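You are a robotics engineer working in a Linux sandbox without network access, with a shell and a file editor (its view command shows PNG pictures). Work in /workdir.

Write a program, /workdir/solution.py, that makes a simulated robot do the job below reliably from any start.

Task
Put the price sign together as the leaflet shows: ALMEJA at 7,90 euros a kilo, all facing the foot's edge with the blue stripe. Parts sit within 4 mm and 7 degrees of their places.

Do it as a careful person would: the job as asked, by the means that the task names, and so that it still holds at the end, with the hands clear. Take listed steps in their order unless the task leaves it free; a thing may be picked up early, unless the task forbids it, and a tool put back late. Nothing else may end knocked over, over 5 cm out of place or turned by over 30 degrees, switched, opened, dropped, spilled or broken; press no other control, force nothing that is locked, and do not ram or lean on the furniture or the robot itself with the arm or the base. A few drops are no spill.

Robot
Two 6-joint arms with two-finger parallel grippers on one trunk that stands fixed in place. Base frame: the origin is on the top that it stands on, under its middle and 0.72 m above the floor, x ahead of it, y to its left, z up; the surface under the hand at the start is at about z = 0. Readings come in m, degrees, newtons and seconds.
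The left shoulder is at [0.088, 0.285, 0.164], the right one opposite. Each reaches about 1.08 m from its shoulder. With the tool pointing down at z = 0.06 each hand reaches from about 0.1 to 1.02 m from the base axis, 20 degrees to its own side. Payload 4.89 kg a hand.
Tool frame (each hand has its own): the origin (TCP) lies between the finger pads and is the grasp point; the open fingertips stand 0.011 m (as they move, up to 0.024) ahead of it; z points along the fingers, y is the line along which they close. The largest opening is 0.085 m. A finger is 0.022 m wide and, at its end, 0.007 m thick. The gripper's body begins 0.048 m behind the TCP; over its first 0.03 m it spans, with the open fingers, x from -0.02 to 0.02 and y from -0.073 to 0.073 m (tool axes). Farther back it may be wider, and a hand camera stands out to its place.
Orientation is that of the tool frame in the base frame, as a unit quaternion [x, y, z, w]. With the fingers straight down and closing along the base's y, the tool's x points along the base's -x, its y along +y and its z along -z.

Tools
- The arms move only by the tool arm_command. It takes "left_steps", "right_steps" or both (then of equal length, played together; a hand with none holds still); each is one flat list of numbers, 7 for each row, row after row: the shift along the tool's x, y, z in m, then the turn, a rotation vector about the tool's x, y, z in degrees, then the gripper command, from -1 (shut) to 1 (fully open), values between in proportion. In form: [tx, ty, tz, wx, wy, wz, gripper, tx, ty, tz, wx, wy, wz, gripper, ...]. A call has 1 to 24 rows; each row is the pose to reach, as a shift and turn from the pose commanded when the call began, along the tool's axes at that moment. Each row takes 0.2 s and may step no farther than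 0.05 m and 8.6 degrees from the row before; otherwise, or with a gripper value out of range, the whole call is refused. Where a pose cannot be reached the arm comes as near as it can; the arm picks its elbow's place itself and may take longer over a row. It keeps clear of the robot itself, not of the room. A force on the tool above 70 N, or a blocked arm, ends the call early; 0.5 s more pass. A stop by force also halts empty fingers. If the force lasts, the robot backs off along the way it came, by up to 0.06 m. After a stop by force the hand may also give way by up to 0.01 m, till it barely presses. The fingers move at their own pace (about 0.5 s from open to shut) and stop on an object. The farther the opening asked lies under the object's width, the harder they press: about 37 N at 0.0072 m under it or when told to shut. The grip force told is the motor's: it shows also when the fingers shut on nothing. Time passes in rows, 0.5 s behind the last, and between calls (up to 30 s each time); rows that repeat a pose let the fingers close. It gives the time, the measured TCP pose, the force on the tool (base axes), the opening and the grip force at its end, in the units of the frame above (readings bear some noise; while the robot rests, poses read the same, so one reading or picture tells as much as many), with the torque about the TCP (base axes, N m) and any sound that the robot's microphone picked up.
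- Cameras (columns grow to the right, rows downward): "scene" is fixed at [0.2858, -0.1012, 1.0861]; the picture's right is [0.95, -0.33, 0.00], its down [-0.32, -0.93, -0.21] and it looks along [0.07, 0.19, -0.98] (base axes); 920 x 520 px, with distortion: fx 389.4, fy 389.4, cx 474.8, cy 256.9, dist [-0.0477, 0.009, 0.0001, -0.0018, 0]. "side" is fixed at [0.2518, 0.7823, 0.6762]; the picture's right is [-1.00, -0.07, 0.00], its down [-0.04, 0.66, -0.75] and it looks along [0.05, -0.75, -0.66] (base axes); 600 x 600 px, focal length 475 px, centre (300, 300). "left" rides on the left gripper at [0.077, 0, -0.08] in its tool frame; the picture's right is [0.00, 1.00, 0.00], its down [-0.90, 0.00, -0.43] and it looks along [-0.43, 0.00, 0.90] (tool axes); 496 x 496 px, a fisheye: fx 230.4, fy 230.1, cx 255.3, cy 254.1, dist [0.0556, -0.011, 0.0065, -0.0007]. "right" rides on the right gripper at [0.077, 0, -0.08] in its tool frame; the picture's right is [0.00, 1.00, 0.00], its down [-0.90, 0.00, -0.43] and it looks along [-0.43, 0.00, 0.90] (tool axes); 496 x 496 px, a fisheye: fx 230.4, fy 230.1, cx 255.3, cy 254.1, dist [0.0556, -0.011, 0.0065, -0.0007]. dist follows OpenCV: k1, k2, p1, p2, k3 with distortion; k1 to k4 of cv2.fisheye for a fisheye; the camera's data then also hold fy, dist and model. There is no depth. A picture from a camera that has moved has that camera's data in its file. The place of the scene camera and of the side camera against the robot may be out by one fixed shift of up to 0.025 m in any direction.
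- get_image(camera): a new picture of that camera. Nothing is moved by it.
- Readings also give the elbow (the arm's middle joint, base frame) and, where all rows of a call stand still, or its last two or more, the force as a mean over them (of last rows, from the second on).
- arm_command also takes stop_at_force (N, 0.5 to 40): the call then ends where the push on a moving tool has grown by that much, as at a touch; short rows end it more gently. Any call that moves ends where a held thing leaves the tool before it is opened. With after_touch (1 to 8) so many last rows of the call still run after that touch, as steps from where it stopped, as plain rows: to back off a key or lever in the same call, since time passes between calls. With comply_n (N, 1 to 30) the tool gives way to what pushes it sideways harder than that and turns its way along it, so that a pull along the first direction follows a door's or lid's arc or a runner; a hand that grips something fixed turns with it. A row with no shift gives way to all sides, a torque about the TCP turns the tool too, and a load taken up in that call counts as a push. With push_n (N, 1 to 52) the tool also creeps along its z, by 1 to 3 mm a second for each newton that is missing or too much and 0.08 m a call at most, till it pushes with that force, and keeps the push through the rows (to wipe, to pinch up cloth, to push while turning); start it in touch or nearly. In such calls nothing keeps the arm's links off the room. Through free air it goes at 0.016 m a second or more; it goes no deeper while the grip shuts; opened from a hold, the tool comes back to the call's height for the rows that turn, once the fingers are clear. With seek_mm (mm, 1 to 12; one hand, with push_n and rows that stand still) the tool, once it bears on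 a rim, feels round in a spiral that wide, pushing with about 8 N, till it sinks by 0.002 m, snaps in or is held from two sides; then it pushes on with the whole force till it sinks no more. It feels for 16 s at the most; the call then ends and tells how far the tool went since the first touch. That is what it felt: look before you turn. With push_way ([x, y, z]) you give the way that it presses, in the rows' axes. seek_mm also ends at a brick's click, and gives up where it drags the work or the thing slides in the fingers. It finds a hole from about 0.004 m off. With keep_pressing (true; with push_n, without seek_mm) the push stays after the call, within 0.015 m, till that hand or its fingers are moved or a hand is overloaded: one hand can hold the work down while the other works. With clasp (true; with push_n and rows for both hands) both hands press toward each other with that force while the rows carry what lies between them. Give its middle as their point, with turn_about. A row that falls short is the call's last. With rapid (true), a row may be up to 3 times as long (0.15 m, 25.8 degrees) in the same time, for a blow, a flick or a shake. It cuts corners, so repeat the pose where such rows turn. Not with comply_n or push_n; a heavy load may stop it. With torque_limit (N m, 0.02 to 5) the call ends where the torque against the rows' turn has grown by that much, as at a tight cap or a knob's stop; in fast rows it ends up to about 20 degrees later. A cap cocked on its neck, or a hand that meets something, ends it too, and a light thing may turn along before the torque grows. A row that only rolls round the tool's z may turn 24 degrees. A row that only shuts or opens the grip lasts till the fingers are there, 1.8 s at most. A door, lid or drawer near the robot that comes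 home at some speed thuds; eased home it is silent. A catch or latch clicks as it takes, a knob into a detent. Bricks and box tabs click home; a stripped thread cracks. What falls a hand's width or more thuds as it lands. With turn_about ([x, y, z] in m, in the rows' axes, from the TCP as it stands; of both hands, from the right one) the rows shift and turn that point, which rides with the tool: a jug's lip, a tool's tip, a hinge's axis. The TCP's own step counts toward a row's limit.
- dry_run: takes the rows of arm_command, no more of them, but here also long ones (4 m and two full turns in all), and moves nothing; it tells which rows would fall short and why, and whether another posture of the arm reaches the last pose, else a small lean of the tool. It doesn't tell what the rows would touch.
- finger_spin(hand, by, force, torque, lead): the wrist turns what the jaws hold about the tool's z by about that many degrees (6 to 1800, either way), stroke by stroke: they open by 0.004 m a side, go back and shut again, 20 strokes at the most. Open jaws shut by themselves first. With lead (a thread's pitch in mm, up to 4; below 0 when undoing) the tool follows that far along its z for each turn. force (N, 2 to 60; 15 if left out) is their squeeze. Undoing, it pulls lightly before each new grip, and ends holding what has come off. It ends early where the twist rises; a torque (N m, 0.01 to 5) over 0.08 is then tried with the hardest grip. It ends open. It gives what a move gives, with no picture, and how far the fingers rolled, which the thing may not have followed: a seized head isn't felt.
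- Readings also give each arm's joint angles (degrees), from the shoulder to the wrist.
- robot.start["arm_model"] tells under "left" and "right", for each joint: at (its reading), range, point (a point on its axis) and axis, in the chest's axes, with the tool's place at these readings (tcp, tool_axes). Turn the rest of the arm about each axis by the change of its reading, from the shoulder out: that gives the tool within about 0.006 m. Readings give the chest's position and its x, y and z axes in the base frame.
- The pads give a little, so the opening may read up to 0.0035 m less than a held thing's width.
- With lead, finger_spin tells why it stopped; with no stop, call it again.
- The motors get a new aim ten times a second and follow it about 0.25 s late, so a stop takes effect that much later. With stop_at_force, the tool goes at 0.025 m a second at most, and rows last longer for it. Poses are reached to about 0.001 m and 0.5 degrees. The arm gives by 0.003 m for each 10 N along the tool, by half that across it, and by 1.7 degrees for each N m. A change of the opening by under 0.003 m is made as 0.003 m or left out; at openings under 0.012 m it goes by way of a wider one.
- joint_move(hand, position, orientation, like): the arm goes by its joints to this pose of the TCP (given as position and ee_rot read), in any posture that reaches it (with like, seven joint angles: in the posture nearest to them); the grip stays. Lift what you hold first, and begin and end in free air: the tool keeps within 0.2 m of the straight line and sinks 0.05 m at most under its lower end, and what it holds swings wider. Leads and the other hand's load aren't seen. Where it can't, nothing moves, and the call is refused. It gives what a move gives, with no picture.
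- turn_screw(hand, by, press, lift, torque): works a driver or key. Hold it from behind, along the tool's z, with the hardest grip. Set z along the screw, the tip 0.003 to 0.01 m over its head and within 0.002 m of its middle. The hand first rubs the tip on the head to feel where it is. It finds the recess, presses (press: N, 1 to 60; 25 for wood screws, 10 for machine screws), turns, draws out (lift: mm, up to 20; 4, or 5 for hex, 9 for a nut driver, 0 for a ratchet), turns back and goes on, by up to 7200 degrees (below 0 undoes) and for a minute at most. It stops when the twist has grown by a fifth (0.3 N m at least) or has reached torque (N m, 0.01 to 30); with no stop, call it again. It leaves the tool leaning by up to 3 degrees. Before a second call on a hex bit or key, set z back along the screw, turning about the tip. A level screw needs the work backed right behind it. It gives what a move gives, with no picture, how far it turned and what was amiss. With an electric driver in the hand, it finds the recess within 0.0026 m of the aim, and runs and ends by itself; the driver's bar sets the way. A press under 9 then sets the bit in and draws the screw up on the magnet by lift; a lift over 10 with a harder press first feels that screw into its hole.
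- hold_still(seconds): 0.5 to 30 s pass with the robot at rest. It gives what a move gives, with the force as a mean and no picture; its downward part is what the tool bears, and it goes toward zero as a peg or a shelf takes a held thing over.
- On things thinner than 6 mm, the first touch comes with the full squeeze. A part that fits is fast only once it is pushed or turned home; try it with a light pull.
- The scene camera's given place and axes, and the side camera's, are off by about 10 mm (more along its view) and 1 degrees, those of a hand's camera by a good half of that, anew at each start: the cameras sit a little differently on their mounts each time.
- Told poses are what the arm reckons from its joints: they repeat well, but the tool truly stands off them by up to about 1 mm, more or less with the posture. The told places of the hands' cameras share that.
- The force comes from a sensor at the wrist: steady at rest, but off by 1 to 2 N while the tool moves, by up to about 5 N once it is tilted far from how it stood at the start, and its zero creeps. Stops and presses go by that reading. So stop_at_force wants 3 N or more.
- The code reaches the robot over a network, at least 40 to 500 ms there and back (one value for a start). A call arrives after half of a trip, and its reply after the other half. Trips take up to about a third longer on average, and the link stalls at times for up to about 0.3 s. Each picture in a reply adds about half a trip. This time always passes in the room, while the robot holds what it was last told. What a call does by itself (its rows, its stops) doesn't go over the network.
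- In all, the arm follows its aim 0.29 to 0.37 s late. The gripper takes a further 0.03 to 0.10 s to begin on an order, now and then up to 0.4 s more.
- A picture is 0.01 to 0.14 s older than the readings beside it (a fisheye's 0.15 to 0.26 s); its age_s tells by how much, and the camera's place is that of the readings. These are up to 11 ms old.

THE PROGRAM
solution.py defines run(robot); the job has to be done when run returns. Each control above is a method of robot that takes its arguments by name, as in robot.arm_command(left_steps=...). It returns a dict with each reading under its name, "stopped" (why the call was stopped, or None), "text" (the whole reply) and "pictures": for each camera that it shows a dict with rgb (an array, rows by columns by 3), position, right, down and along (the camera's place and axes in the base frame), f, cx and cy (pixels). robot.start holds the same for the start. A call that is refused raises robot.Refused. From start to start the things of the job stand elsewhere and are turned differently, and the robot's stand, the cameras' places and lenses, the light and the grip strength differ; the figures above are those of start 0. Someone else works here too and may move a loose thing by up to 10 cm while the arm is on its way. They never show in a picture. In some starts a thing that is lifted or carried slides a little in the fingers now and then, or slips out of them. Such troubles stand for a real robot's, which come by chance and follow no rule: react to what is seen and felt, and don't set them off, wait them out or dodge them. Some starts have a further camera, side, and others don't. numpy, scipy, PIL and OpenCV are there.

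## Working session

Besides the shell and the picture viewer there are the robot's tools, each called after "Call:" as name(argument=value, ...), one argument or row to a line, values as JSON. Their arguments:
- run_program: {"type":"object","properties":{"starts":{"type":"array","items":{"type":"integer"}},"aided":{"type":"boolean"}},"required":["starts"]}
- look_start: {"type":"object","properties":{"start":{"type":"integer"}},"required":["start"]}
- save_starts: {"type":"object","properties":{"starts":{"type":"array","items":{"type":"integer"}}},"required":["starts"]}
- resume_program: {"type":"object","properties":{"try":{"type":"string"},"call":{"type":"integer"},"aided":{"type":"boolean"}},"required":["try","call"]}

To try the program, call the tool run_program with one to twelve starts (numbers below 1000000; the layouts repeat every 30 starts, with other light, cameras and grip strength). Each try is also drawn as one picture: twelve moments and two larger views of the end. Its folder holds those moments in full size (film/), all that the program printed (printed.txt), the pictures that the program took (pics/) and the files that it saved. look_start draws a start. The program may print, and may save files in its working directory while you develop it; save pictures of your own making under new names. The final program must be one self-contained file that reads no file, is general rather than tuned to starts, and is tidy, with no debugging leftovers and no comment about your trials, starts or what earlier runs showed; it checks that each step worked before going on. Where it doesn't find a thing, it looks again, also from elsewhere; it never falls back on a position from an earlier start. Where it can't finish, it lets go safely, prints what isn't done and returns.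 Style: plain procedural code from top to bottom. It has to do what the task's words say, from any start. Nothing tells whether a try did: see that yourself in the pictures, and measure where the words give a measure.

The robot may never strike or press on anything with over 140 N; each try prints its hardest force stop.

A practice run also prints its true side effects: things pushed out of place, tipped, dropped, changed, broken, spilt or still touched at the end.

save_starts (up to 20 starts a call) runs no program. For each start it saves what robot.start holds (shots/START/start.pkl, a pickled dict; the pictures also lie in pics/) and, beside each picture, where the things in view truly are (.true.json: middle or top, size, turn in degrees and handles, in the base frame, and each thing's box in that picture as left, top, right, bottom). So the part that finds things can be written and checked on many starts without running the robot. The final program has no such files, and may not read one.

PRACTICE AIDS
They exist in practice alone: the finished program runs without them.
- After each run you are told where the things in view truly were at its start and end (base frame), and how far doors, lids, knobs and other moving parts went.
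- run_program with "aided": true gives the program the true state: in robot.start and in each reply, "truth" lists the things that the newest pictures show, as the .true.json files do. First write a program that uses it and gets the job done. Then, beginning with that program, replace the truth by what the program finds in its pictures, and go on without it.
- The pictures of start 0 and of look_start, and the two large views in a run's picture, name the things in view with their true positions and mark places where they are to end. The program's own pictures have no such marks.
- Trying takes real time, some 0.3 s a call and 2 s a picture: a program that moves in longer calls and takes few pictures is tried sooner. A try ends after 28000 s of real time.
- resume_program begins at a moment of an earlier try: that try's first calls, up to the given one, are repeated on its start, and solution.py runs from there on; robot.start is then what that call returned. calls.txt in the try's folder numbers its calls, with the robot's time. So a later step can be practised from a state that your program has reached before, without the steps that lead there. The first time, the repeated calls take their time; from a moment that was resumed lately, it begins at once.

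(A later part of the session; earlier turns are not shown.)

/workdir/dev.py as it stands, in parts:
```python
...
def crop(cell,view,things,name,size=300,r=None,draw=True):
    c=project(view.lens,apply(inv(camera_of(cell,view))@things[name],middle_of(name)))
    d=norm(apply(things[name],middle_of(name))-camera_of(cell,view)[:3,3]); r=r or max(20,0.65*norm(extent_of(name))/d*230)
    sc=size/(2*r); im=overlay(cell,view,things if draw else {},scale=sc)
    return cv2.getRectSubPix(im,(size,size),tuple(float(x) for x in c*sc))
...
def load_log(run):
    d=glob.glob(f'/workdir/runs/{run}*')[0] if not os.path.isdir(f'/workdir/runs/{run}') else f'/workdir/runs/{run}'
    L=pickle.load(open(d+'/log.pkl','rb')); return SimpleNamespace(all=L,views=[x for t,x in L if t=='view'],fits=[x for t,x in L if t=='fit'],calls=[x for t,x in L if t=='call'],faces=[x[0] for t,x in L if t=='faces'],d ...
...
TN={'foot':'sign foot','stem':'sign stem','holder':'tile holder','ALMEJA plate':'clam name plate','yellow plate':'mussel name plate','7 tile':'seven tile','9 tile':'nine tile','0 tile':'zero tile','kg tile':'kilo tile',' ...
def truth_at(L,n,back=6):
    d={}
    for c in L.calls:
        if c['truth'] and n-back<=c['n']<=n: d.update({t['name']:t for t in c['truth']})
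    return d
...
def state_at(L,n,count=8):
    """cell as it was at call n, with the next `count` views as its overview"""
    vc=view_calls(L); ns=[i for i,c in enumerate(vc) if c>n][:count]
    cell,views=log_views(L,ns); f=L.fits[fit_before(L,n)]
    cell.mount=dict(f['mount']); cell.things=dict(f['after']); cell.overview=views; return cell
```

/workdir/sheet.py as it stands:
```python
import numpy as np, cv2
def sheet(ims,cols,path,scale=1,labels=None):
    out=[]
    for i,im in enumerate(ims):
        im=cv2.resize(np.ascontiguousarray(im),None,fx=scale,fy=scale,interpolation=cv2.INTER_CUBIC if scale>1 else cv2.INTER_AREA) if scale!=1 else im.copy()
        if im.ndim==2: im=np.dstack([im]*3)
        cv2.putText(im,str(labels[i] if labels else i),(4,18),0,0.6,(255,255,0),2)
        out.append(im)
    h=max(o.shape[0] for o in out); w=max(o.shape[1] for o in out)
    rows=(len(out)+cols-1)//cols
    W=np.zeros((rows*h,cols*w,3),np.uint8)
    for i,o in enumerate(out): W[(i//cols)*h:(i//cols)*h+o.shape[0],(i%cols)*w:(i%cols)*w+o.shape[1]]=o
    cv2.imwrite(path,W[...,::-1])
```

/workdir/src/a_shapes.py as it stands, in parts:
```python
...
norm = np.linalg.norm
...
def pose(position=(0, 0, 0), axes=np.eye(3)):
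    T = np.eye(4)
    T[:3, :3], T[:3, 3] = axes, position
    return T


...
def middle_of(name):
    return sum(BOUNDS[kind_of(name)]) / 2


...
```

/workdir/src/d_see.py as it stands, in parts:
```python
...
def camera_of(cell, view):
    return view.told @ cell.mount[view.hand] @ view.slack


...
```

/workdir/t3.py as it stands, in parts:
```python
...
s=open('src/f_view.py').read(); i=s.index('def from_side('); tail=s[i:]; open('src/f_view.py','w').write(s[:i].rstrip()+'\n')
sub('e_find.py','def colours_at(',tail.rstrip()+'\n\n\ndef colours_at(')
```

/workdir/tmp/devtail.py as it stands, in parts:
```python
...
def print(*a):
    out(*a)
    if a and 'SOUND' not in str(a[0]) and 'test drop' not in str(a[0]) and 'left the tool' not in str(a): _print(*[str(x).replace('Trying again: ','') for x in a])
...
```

Call:
run_program(
  starts=[91,93,95,97,99,100,104,106,107,112,117,119],
  aided=true,
)

```text
start 91: the program ran to its end; ended at 1881 s after 603 calls; force stops 0; side effects: none; picture: runs/027_start91/film.png
truly, at the start (base frame, m): sign foot middle [0.256, -0.053, 0.02], turned -178.0 degrees; sign stem middle [0.182, -0.15, 0.006], turned -87.0 degrees; tile holder middle [0.227, -0.22, 0.043], turned 112.0 degrees; clam name plate middle [0.378, -0.396, 0.033], turned -105.0 degrees; seven tile middle [0.244, 0.101, 0.044], turned -75.0 degrees; nine tile middle [0.326, 0.123, 0.044], turned -75.0 degrees; zero tile middle [0.143, 0.15, 0.044], turned -75.0 degrees; kilo tile middle [0.225, 0.173, 0.044], turned -75.0 degrees; leaflet middle [0.613, -0.149, 0.133], turned -93.0 degrees; two tile middle [0.307, 0.195, 0.044], turned -75.0 degrees; mussel name plate middle [0.296, -0.373, 0.033], turned -105.0 degrees
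truly, at the end (base frame, m): sign foot middle [0.256, -0.053, 0.02], turned -178.0 degrees; sign stem middle [0.256, -0.06, 0.065], turned -178.0 degrees; tile holder middle [0.256, -0.053, 0.136], turned -178.0 degrees; clam name plate middle [0.255, -0.036, 0.146], turned -178.0 degrees; seven tile middle [0.24, 0.118, 0.047], turned -75.0 degrees; nine tile middle [0.326, 0.123, 0.044], turned -75.0 degrees; zero tile middle [0.143, 0.15, 0.044], turned -75.0 degrees; kilo tile middle [0.225, 0.172, 0.044], turned -75.0 degrees; mussel name plate middle [0.296, -0.373, 0.033], turned -105.0 degrees; leaflet middle [0.613, -0.149, 0.133], turned -93.0 degrees; plate block middle [0.286, -0.37, 0.02], turned -105.0 degrees; two tile middle [0.307, 0.195, 0.044], turned -75.0 degrees
the stem has slid in the fingers.
the 7 tile slipped out of the left hand.
the 7 tile slipped out of the right hand.
the unread 1 tile is not where it should be.
the unread 1 tile is not where it should be.
the unread 1 tile is not where it should be.
the 7 tile is not to be seen.
the 7 tile is not where it should be.
the 7 tile is not where it should be.
the 7 tile is not to be seen.
the 7 tile is not to be seen.
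the 7 tile is not to be seen.
the 7 tile has to wait till the other tiles have made room.
Not done: 7 tile, 9 tile, 0 tile, kg tile.
cpu 393 pics 199 calls 603

start 93: the program ran to its end; ended at 664 s after 258 calls; force stops 0; side effects: none; picture: runs/027_start93/film.png
truly, at the start (base frame, m): sign foot middle [0.251, 0.035, 0.02], turned -151.0 degrees; sign stem middle [0.259, -0.093, 0.006], turned -94.0 degrees; tile holder middle [0.056, -0.231, 0.017], turned -92.0 degrees; clam name plate middle [0.377, -0.287, 0.033], turned -101.0 degrees; seven tile middle [0.361, 0.212, 0.044], turned -98.0 degrees; nine tile middle [0.445, 0.2, 0.044], turned -98.0 degrees; zero tile middle [0.287, 0.296, 0.044], turned -98.0 degrees; kilo tile middle [0.371, 0.285, 0.044], turned -98.0 degrees; two tile middle [0.455, 0.274, 0.044], turned -98.0 degrees; tile block middle [0.366, 0.248, 0.011], turned -98.0 degrees; leaflet middle [0.618, -0.03, 0.133], turned -88.0 degrees; four tile middle [0.277, 0.223, 0.044], turned -98.0 degrees; mussel name plate middle [0.293, -0.271, 0.033], turned -101.0 degrees
truly, at the end (base frame, m): sign foot middle [0.251, 0.035, 0.02], turned -151.0 degrees; sign stem middle [0.254, 0.028, 0.065], turned 29.0 degrees; tile holder middle [0.251, 0.034, 0.136], turned -151.0 degrees; clam name plate middle [0.243, 0.049, 0.146], turned -151.0 degrees; seven tile middle [0.318, 0.052, 0.199], turned -151.0 degrees; nine tile middle [0.279, 0.031, 0.199], turned -151.0 degrees; zero tile middle [0.239, 0.008, 0.199], turned -151.0 degrees; kilo tile middle [0.2, -0.013, 0.199], turned -151.0 degrees; two tile middle [0.457, 0.273, 0.044], turned -98.0 degrees; tile block middle [0.368, 0.248, 0.011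], turned -98.0 degrees; mussel name plate middle [0.293, -0.271, 0.033], turned -101.0 degrees; four tile middle [0.278, 0.223, 0.044], turned -98.0 degrees; plate block middle [0.284, -0.269, 0.02], turned -101.0 degrees
The sign is put together.
cpu 93 pics 76 calls 258

start 95: the program ran to its end; ended at 706 s after 264 calls; force stops 0; side effects: none; picture: runs/027_start95/film.png
truly, at the start (base frame, m): sign foot middle [0.395, -0.076, 0.02], turned -99.0 degrees; sign stem middle [0.249, -0.036, 0.006], turned -69.0 degrees; tile holder middle [0.215, -0.122, 0.043], turned 22.0 degrees; clam name plate middle [0.435, -0.326, 0.033], turned -92.0 degrees; seven tile middle [0.319, 0.082, 0.044], turned -88.0 degrees; nine tile middle [0.404, 0.085, 0.044], turned -88.0 degrees; zero tile middle [0.232, 0.153, 0.044], turned -88.0 degrees; kilo tile middle [0.317, 0.156, 0.044], turned -88.0 degrees; leaflet middle [0.579, 0.02, 0.133], turned -90.0 degrees; two tile middle [0.402, 0.159, 0.044], turned -88.0 degrees; tile block middle [0.318, 0.119, 0.011], turned -88.0 degrees; mussel name plate middle [0.35, -0.323, 0.033], turned -92.0 degrees; plate block middle [0.34, -0.322, 0.02], turned -92.0 degrees; four tile middle [0.234, 0.079, 0.044], turned -88.0 degrees
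truly, at the end (base frame, m): sign foot middle [0.395, -0.076, 0.02], turned -99.0 degrees; sign stem middle [0.402, -0.077, 0.065], turned -99.0 degrees; tile holder middle [0.395, -0.076, 0.136], turned -99.0 degrees; clam name plate middle [0.378, -0.073, 0.146], turned -99.0 degrees; seven tile middle [0.422, -0.012, 0.199], turned -99.0 degrees; nine tile middle [0.415, -0.057, 0.199], turned -99.0 degrees; zero tile middle [0.408, -0.1, 0.199], turned -100.0 degrees; kilo tile middle [0.401, -0.145, 0.199], turned -99.0 degrees; mussel name plate middle [0.35, -0.323, 0.033], turned -92.0 degrees; plate block middle [0.34, -0.322, 0.02], turned -92.0 degrees; two tile middle [0.402, 0.159, 0.044], turned -88.0 degrees
The sign is put together.
cpu 94 pics 75 calls 264

start 97: the program ran to its end; ended at 854 s after 297 calls; force stops 0; side effects: none; picture: runs/027_start97/film.png
truly, at the start (base frame, m): sign foot middle [0.251, 0.056, 0.02], turned -164.0 degrees; sign stem middle [0.423, -0.01, 0.006], turned -105.0 degrees; tile holder middle [0.235, -0.312, 0.024], turned 88.0 degrees; clam name plate middle [0.52, -0.261, 0.033], turned -89.0 degrees; seven tile middle [0.385, 0.221, 0.044], turned -87.0 degrees; nine tile middle [0.47, 0.226, 0.044], turned -87.0 degrees; zero tile middle [0.296, 0.29, 0.044], turned -87.0 degrees; kilo tile middle [0.381, 0.295, 0.044], turned -87.0 degrees; leaflet middle [0.629, 0.07, 0.133], turned -90.0 degrees; mussel name plate middle [0.435, -0.263, 0.033], turned -89.0 degrees; plate block middle [0.425, -0.263, 0.02], turned -89.0 degrees; two tile middle [0.466, 0.3, 0.044], turned -87.0 degrees; four tile middle [0.3, 0.216, 0.044], turned -87.0 degrees; tile block middle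 [0.383, 0.258, 0.011], turned -87.0 degrees
truly, at the end (base frame, m): sign foot middle [0.251, 0.056, 0.02], turned -164.0 degrees; sign stem middle [0.253, 0.049, 0.065], turned -164.0 degrees; tile holder middle [0.251, 0.056, 0.136], turned -164.0 degrees; clam name plate middle [0.247, 0.072, 0.146], turned -164.0 degrees; seven tile middle [0.32, 0.058, 0.199], turned -164.0 degrees; nine tile middle [0.277, 0.046, 0.199], turned -164.0 degrees; zero tile middle [0.234, 0.033, 0.199], turned -164.0 degrees; kilo tile middle [0.191, 0.022, 0.199], turned -164.0 degrees; two tile middle [0.466, 0.299, 0.044], turned -87.0 degrees; mussel name plate middle [0.435, -0.263, 0.033], turned -89.0 degrees; plate block middle [0.425, -0.263, 0.02], turned -89.0 degrees; tile block middle [0.383, 0.258, 0.011], turned -87.0 degrees; four tile middle [0.3, 0.216, 0.044], turned -87.0 degrees
the holder slipped out of the right hand.
the 0 tile has slid in the fingers.
The sign is put together.
cpu 119 pics 88 calls 297

start 99: the program ran to its end; ended at 614 s after 249 calls; force stops 0; side effects: none; picture: runs/027_start99/film.png
truly, at the start (base frame, m): sign foot middle [0.283, 0.049, 0.02], turned 74.0 degrees; sign stem middle [0.357, -0.087, 0.006], turned -92.0 degrees; tile holder middle [0.113, -0.156, 0.026], turned 82.0 degrees; clam name plate middle [0.348, -0.256, 0.033], turned -97.0 degrees; seven tile middle [0.372, 0.232, 0.044], turned -111.0 degrees; nine tile middle [0.452, 0.202, 0.044], turned -111.0 degrees; zero tile middle [0.319, 0.332, 0.044], turned -111.0 degrees; kilo tile middle [0.399, 0.302, 0.044], turned -111.0 degrees; two tile middle [0.478, 0.271, 0.044], turned -111.0 degrees; leaflet middle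 [0.629, 0.07, 0.133], turned -90.0 degrees; tile block middle [0.386, 0.267, 0.011], turned -111.0 degrees; four tile middle [0.293, 0.263, 0.044], turned -111.0 degrees; mussel name plate middle [0.263, -0.245, 0.033], turned -97.0 degrees
truly, at the end (base frame, m): sign foot middle [0.283, 0.049, 0.02], turned 74.0 degrees; sign stem middle [0.276, 0.051, 0.065], turned -106.0 degrees; tile holder middle [0.283, 0.049, 0.136], turned 74.0 degrees; clam name plate middle [0.299, 0.044, 0.146], turned 74.0 degrees; seven tile middle [0.248, -0.011, 0.199], turned 74.0 degrees; nine tile middle [0.261, 0.032, 0.199], turned 74.0 degrees; zero tile middle [0.273, 0.075, 0.199], turned 73.0 degrees; kilo tile middle [0.286, 0.118, 0.199], turned 73.0 degrees; two tile middle [0.479, 0.271, 0.044], turned -111.0 degrees; tile block middle [0.386, 0.267, 0.011], turned -111.0 degrees; four tile middle [0.293, 0.263, 0.044], turned -111.0 degrees; mussel name plate middle [0.263, -0.244, 0.033], turned -97.0 degrees
The sign is put together.
cpu 91 pics 75 calls 249

start 100: the program ran to its end; ended at 878 s after 316 calls; force stops 0; side effects: none; picture: runs/027_start100/film.png
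truly, at the start (base frame, m): sign foot middle [0.342, -0.058, 0.02], turned 44.0 degrees; sign stem middle [0.354, -0.193, 0.006], turned -98.0 degrees; tile holder middle [0.267, -0.204, 0.02], turned -177.0 degrees; clam name plate middle [0.499, -0.365, 0.033], turned -84.0 degrees; seven tile middle [0.281, 0.127, 0.044], turned -96.0 degrees; nine tile middle [0.365, 0.118, 0.044], turned -96.0 degrees; zero tile middle [0.204, 0.209, 0.044], turned -96.0 degrees; kilo tile middle [0.289, 0.2, 0.044], turned -96.0 degrees; mussel name plate middle [0.414, -0.373, 0.033], turned -84.0 degrees; leaflet middle [0.605, -0.012, 0.133], turned -87.0 degrees; two tile middle [0.373, 0.191, 0.044], turned -96.0 degrees; plate block middle [0.404, -0.374, 0.02], turned -84.0 degrees; tile block middle [0.285, 0.163, 0.011], turned -96.0 degrees
truly, at the end (base frame, m): sign foot middle [0.342, -0.058, 0.02], turned 44.0 degrees; sign stem middle [0.337, -0.053, 0.065], turned 44.0 degrees; tile holder middle [0.342, -0.058, 0.136], turned 44.0 degrees; clam name plate middle [0.354, -0.07, 0.146], turned 44.0 degrees; seven tile middle [0.281, -0.093, 0.199], turned 44.0 degrees; nine tile middle [0.314, -0.061, 0.199], turned 44.0 degrees; zero tile middle [0.346, -0.03, 0.199], turned 44.0 degrees; kilo tile middle [0.378, 0.001, 0.199], turned 44.0 degrees; mussel name plate middle [0.414, -0.373, 0.033], turned -84.0 degrees; plate block middle [0.404, -0.374, 0.02], turned -84.0 degrees; two tile middle [0.382, 0.19, 0.044], turned -96.0 degrees
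the kg tile is not where it should be.
The sign is put together.
cpu 100 pics 94 calls 316

start 104: the program ran to its end; ended at 1096 s after 380 calls; force stops 0; side effects: none; picture: runs/027_start104/film.png
truly, at the start (base frame, m): sign foot middle [0.442, 0.015, 0.02], turned -95.0 degrees; sign stem middle [0.289, -0.056, 0.006], turned -100.0 degrees; tile holder middle [0.224, -0.305, 0.055], turned -103.0 degrees; clam name plate middle [0.438, -0.249, 0.033], turned -88.0 degrees; seven tile middle [0.265, 0.213, 0.044], turned -69.0 degrees; nine tile middle [0.345, 0.243, 0.044], turned -69.0 degrees; zero tile middle [0.16, 0.252, 0.044], turned -69.0 degrees; kilo tile middle [0.239, 0.282, 0.044], turned -69.0 degrees; leaflet middle [0.627, 0.063, 0.133], turned -90.0 degrees; mussel name plate middle [0.353, -0.253, 0.033], turned -88.0 degrees; plate block middle [0.343, -0.253, 0.02], turned -88.0 degrees; two tile middle [0.319, 0.312, 0.044], turned -69.0 degrees
truly, at the end (base frame, m): sign foot middle [0.385, 0.095, 0.02], turned -102.0 degrees; sign stem middle [0.393, 0.094, 0.065], turned -102.0 degrees; tile holder middle [0.386, 0.095, 0.136], turned -102.0 degrees; clam name plate middle [0.369, 0.099, 0.146], turned -102.0 degrees; seven tile middle [0.416, 0.158, 0.199], turned -102.0 degrees; nine tile middle [0.407, 0.114, 0.199], turned -102.0 degrees; zero tile middle [0.398, 0.07, 0.199], turned -102.0 degrees; kilo tile middle [0.388, 0.026, 0.199], turned -102.0 degrees; two tile middle [0.318, 0.312, 0.044], turned -69.0 degrees; mussel name plate middle [0.353, -0.253, 0.033], turned -88.0 degrees; plate block middle [0.343, -0.253, 0.02], turned -88.0 degrees
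the foot is not where it should be.
the ALMEJA plate slipped out of the right hand.
the 0 tile slipped out of the left hand.
the print of the 0 tile is not to be seen.
The sign is put together.
cpu 157 pics 110 calls 380

start 106: the program ran to its end; ended at 696 s after 246 calls; force stops 0; side effects: none; picture: runs/027_start106/film.png
truly, at the start (base frame, m): sign foot middle [0.344, 0.002, 0.02], turned -146.0 degrees; sign stem middle [0.294, -0.154, 0.006], turned -81.0 degrees; tile holder middle [0.145, -0.255, 0.043], turned -76.0 degrees; clam name plate middle [0.406, -0.367, 0.033], turned -106.0 degrees; seven tile middle [0.291, 0.165, 0.044], turned -98.0 degrees; nine tile middle [0.375, 0.153, 0.044], turned -98.0 degrees; zero tile middle [0.217, 0.251, 0.044], turned -98.0 degrees; kilo tile middle [0.302, 0.239, 0.044], turned -98.0 degrees; leaflet middle [0.593, 0.084, 0.133], turned -90.0 degrees; two tile middle [0.386, 0.226, 0.044], turned -98.0 degrees; mussel name plate middle [0.324, -0.344, 0.033], turned -106.0 degrees; plate block middle [0.315, -0.341, 0.02], turned -106.0 degrees
truly, at the end (base frame, m): sign foot middle [0.344, 0.002, 0.02], turned -146.0 degrees; sign stem middle [0.349, -0.004, 0.065], turned 34.0 degrees; tile holder middle [0.345, 0.002, 0.136], turned -146.0 degrees; clam name plate middle [0.335, 0.016, 0.146], turned -146.0 degrees; seven tile middle [0.41, 0.026, 0.199], turned -146.0 degrees; nine tile middle [0.373, 0.0, 0.199], turned -146.0 degrees; zero tile middle [0.335, -0.024, 0.199], turned -146.0 degrees; kilo tile middle [0.298, -0.049, 0.199], turned -146.0 degrees; mussel name plate middle [0.32, -0.343, 0.033], turned -106.0 degrees; two tile middle [0.386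, 0.227, 0.044], turned -98.0 degrees; plate block middle [0.311, -0.34, 0.02], turned -106.0 degrees; leaflet middle [0.593, 0.084, 0.133], turned -90.0 degrees
The sign is put together.
cpu 94 pics 74 calls 246

start 107: the program ran to its end; ended at 2106 s after 633 calls; force stops 0; side effects: none; picture: runs/027_start107/film.png
truly, at the start (base frame, m): sign foot middle [0.292, 0.038, 0.02], turned 169.0 degrees; sign stem middle [0.341, -0.072, 0.006], turned -87.0 degrees; tile holder middle [0.114, -0.185, 0.043], turned -94.0 degrees; clam name plate middle [0.352, -0.285, 0.033], turned -98.0 degrees; seven tile middle [0.38, 0.163, 0.044], turned -88.0 degrees; nine tile middle [0.465, 0.166, 0.044], turned -88.0 degrees; zero tile middle [0.293, 0.234, 0.044], turned -88.0 degrees; kilo tile middle [0.378, 0.237, 0.044], turned -88.0 degrees; leaflet middle [0.615, 0.057, 0.133], turned -88.0 degrees; two tile middle [0.463, 0.24, 0.044], turned -88.0 degrees; tile block middle [0.379, 0.2, 0.011], turned -88.0 degrees; four tile middle [0.295, 0.16, 0.044], turned -88.0 degrees; mussel name plate middle [0.268, -0.273, 0.033], turned -98.0 degrees; plate block middle [0.258, -0.271, 0.02], turned -98.0 degrees
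truly, at the end (base frame, m): sign foot middle [0.292, 0.038, 0.02], turned 169.0 degrees; sign stem middle [0.29, 0.03, 0.065], turned -11.0 degrees; tile holder middle [0.292, 0.037, 0.136], turned 169.0 degrees; clam name plate middle [0.296, 0.054, 0.146], turned 169.0 degrees; seven tile middle [0.355, 0.008, 0.199], turned 169.0 degrees; nine tile middle [0.311, 0.017, 0.199], turned 169.0 degrees; zero tile middle [0.305, 0.125, 0.022], turned 70.0 degrees; kilo tile middle [0.378, 0.237, 0.044], turned -88.0 degrees; two tile middle [0.463, 0.24, 0.044], turned -88.0 degrees; mussel name plate middle [0.268, -0.273, 0.033], turned -98.0 degrees; tile block middle [0.38, 0.2, 0.011], turned -88.0 degrees; plate block middle [0.258, -0.271, 0.02], turned -98.0 degrees
the 0 tile slipped out of the left hand.
the 0 tile is not to be seen.
the 0 tile is not where it should be.
the 0 tile is not to be seen.
the 0 tile is not to be seen.
the 0 tile is not to be seen.
the 0 tile is not to be seen.
the 0 tile is not to be seen.
the 0 tile is not to be seen.
the 0 tile is not to be seen.
the 0 tile is not to be seen.
the 0 tile is not to be seen.
Not done: 0 tile, kg tile.
cpu 597 pics 214 calls 633

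start 112: the program ran to its end; ended at 662 s after 252 calls; force stops 0; side effects: none; picture: runs/027_start112/film.png
truly, at the start (base frame, m): sign foot middle [0.284, -0.007, 0.02], turned 58.0 degrees; sign stem middle [0.255, -0.139, 0.006], turned -90.0 degrees; tile holder middle [0.156, -0.163, 0.031], turned 65.0 degrees; clam name plate middle [0.37, -0.316, 0.033], turned -102.0 degrees; seven tile middle [0.315, 0.178, 0.044], turned -90.0 degrees; nine tile middle [0.4, 0.178, 0.044], turned -90.0 degrees; zero tile middle [0.229, 0.251, 0.044], turned -90.0 degrees; kilo tile middle [0.314, 0.252, 0.044], turned -90.0 degrees; two tile middle [0.399, 0.252, 0.044], turned -90.0 degrees; leaflet middle [0.554, 0.131, 0.133], turned -92.0 degrees; tile block middle [0.315, 0.215, 0.011], turned -90.0 degrees; four tile middle [0.23, 0.177, 0.044], turned -90.0 degrees; mussel name plate middle [0.287, -0.299, 0.033], turned -102.0 degrees; plate block middle [0.277, -0.297, 0.02], turned -102.0 degrees
truly, at the end (base frame, m): sign foot middle [0.284, -0.007, 0.02], turned 58.0 degrees; sign stem middle [0.278, -0.003, 0.065], turned 58.0 degrees; tile holder middle [0.284, -0.007, 0.136], turned 58.0 degrees; clam name plate middle [0.298, -0.016, 0.146], turned 58.0 degrees; seven tile middle [0.234, -0.055, 0.199], turned 58.0 degrees; nine tile middle [0.258, -0.017, 0.199], turned 58.0 degrees; zero tile middle [0.281, 0.021, 0.199], turned 59.0 degrees; kilo tile middle [0.305, 0.059, 0.199], turned 58.0 degrees; two tile middle [0.395, 0.257, 0.044], turned -87.0 degrees; mussel name plate middle [0.286, -0.299, 0.033], turned -102.0 degrees; leaflet middle [0.554, 0.131, 0.133], turned -92.0 degrees; plate block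 middle [0.277, -0.297, 0.02], turned -102.0 degrees; tile block middle [0.312, 0.217, 0.011], turned -88.0 degrees
The sign is put together.
cpu 88 pics 76 calls 252

start 117: the program ran to its end; ended at 796 s after 295 calls; force stops 0; side effects: none; picture: runs/027_start117/film.png
truly, at the start (base frame, m): sign foot middle [0.244, -0.044, 0.02], turned 171.0 degrees; sign stem middle [0.301, -0.181, 0.006], turned -82.0 degrees; tile holder middle [0.251, -0.298, 0.053], turned -79.0 degrees; clam name plate middle [0.414, -0.346, 0.033], turned -76.0 degrees; seven tile middle [0.351, 0.123, 0.044], turned -88.0 degrees; nine tile middle [0.436, 0.126, 0.044], turned -88.0 degrees; zero tile middle [0.263, 0.194, 0.044], turned -88.0 degrees; kilo tile middle [0.348, 0.197, 0.044], turned -88.0 degrees; leaflet middle [0.628, -0.012, 0.133], turned -89.0 degrees; two tile middle [0.433, 0.2, 0.044], turned -88.0 degrees; mussel name plate middle [0.332, -0.367, 0.033], turned -76.0 degrees; tile block middle [0.35, 0.16, 0.011], turned -88.0 degrees; plate block middle [0.322, -0.369, 0.02], turned -76.0 degrees; four tile middle [0.266, 0.12, 0.044], turned -88.0 degrees
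truly, at the end (base frame, m): sign foot middle [0.244, -0.044, 0.02], turned 171.0 degrees; sign stem middle [0.243, -0.051, 0.065], turned 172.0 degrees; tile holder middle [0.244, -0.044, 0.136], turned 172.0 degrees; clam name plate middle [0.247, -0.027, 0.146], turned 172.0 degrees; seven tile middle [0.308, -0.07, 0.199], turned 172.0 degrees; nine tile middle [0.264, -0.064, 0.199], turned 172.0 degrees; zero tile middle [0.219, -0.058, 0.199], turned 171.0 degrees; kilo tile middle [0.176, -0.051, 0.199], turned 172.0 degrees; mussel name plate middle [0.334, -0.366, 0.033], turned -76.0 degrees; two tile middle [0.435, 0.2, 0.044], turned -88.0 degrees; plate block middle [0.325, -0.369, 0.02], turned -76.0 degrees
the stem has slid in the fingers.
the ALMEJA plate slipped out of the right hand.
The sign is put together.
cpu 108 pics 88 calls 295

start 119: the program ran to its end; ended at 962 s after 357 calls; force stops 0; side effects: none; picture: runs/027_start119/film.png
truly, at the start (base frame, m): sign foot middle [0.258, 0.048, 0.02], turned -175.0 degrees; sign stem middle [0.355, -0.074, 0.006], turned -80.0 degrees; tile holder middle [0.266, -0.225, 0.045], turned -16.0 degrees; clam name plate middle [0.539, -0.265, 0.033], turned -90.0 degrees; seven tile middle [0.26, 0.192, 0.044], turned -72.0 degrees; nine tile middle [0.341, 0.217, 0.044], turned -72.0 degrees; zero tile middle [0.156, 0.237, 0.044], turned -72.0 degrees; kilo tile middle [0.237, 0.262, 0.044], turned -72.0 degrees; leaflet middle [0.587, 0.156, 0.133], turned -81.0 degrees; mussel name plate middle [0.454, -0.265, 0.033], turned -90.0 degrees; plate block middle [0.444, -0.265, 0.02], turned -90.0 degrees; two tile middle [0.318, 0.288, 0.044], turned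 -72.0 degrees; four tile middle [0.179, 0.166, 0.044], turned -72.0 degrees; tile block middle [0.249, 0.227, 0.011], turned -72.0 degrees
truly, at the end (base frame, m): sign foot middle [0.23, -0.01, 0.02], turned -176.0 degrees; sign stem middle [0.23, -0.018, 0.065], turned 4.0 degrees; tile holder middle [0.23, -0.011, 0.136], turned -176.0 degrees; clam name plate middle [0.229, 0.006, 0.146], turned -176.0 degrees; seven tile middle [0.298, -0.022, 0.199], turned -176.0 degrees; nine tile middle [0.253, -0.026, 0.199], turned -176.0 degrees; zero tile middle [0.208, -0.029, 0.199], turned -176.0 degrees; kilo tile middle [0.164, -0.032, 0.199], turned -176.0 degrees; mussel name plate middle [0.454, -0.265, 0.033], turned -90.0 degrees; two tile middle [0.319, 0.288, 0.044], turned -72.0 degrees; plate block middle [0.444, -0.264, 0.02], turned -90.0 degrees; leaflet middle [0.587, 0.156, 0.133], turned -81.0 degrees
the foot is not where it should be.
the stem slipped out of the right hand.
the holder slipped out of the right hand.
The sign is put together.
cpu 162 pics 108 calls 357
```

```bash
cd /workdir && export OMP_NUM_THREADS=1; cat > s66.py <<'E'
# s66.py RUN NAME CALL : views of a landed part
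from dev import *
ims=[];lab=[]
for a in sys.argv[1:]:
    run,name,n=a.split(':'); n=int(n)
    L=load_log(run); cell=state_at(L,n); t=truth_at(L,n+25,24)[TN[name]]; print(t)
    p=np.array(t['centre']); cell.things[name]=pose(p)@pose(-middle_of(name))
    vs=sorted(cell.overview,key=lambda v:norm(camera_of(cell,v)[:3,3]-p))[:4]
    ims+=[crop(cell,v,cell.things,name,250,r=45,draw=False) for v in vs]; lab+=[run[9:]]*4
sheet(ims,4,'/workdir/tmp/s.png',1,lab)
E
grep -A1 "STOP" runs/027_start91/notes.txt runs/027_start107/notes.txt | cut -c1-110; grep TROUBLE runs/027_start91/notes.txt | sed 's/foot:.*ALMEJA plate:....//' | cut -c1-170; grep TROUBLE runs/027_start107/notes.txt | sed 's/foot:.*ALMEJA plate:....//' | cut -c1-150 | head -4
```

```text
runs/027_start91/notes.txt:#184 STOP stopped in row 1 (left hand): the held thing left the tool; the comman
runs/027_start91/notes.txt-#184 TROUBLE
--
runs/027_start91/notes.txt:#216 STOP stopped in row 5 (right hand): the held thing left the tool; the comma
runs/027_start91/notes.txt-#216 TROUBLE
--
runs/027_start107/notes.txt:#219 STOP stopped in row 15 (left hand): the held thing left the tool; the comma
runs/027_start107/notes.txt-#219 SOUND heard: thud
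#93 TROUBLE
#184 TROUBLE
#216 TROUBLE
#240 TROUBLE  unread 1 tile:0.14/0.10
#266 TROUBLE  unread 1 tile:0.11/0.09
#291 TROUBLE  unread 1 tile:0.09/0.08
#339 TROUBLE
#383 TROUBLE settle:0.29/0.36/3 wayup:0.00/0.01 7 tile:0.00/0.00
#429 TROUBLE settle:0.20/0.45/6 wayup:0.07/0.09 7 tile:0.07/0.06
#478 TROUBLE
#525 TROUBLE
#573 TROUBLE
#601 TROUBLE
#219 TROUBLE
#259 TROUBLE 
#296 TROUBLE  settle:0.20/0.35/13 wayup:0.00/0.00 0 tile:0.00/0.00
#332 TROUBLE 
```

```bash
cd /workdir && export OMP_NUM_THREADS=1 && cat s66.py && python s66.py "027_start91:7 tile:216" "027_start107:0 tile:219"
```

```text
# s66.py RUN NAME CALL : views of a landed part
from dev import *
ims=[];lab=[]
for a in sys.argv[1:]:
    run,name,n=a.split(':'); n=int(n)
    L=load_log(run); cell=state_at(L,n); t=truth_at(L,n+25,24)[TN[name]]; print(t)
    p=np.array(t['centre']); cell.things[name]=pose(p)@pose(-middle_of(name))
    vs=sorted(cell.overview,key=lambda v:norm(camera_of(cell,v)[:3,3]-p))[:4]
    ims+=[crop(cell,v,cell.things,name,250,r=45,draw=False) for v in vs]; lab+=[run[9:]]*4
sheet(ims,4,'/workdir/tmp/s.png',1,lab)
{'name': 'seven tile', 'centre': [0.24, 0.118, 0.047], 'size': [0.041, 0.006, 0.065], 'yaw': -75.0, 'tilt': 37, 'foot_top_z': [0.008, 0.085]}
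{'name': 'zero tile', 'centre': [0.305, 0.125, 0.022], 'size': [0.041, 0.006, 0.065], 'yaw': 70.0, 'tilt': 87, 'foot_top_z': [0.015, 0.029]}
```

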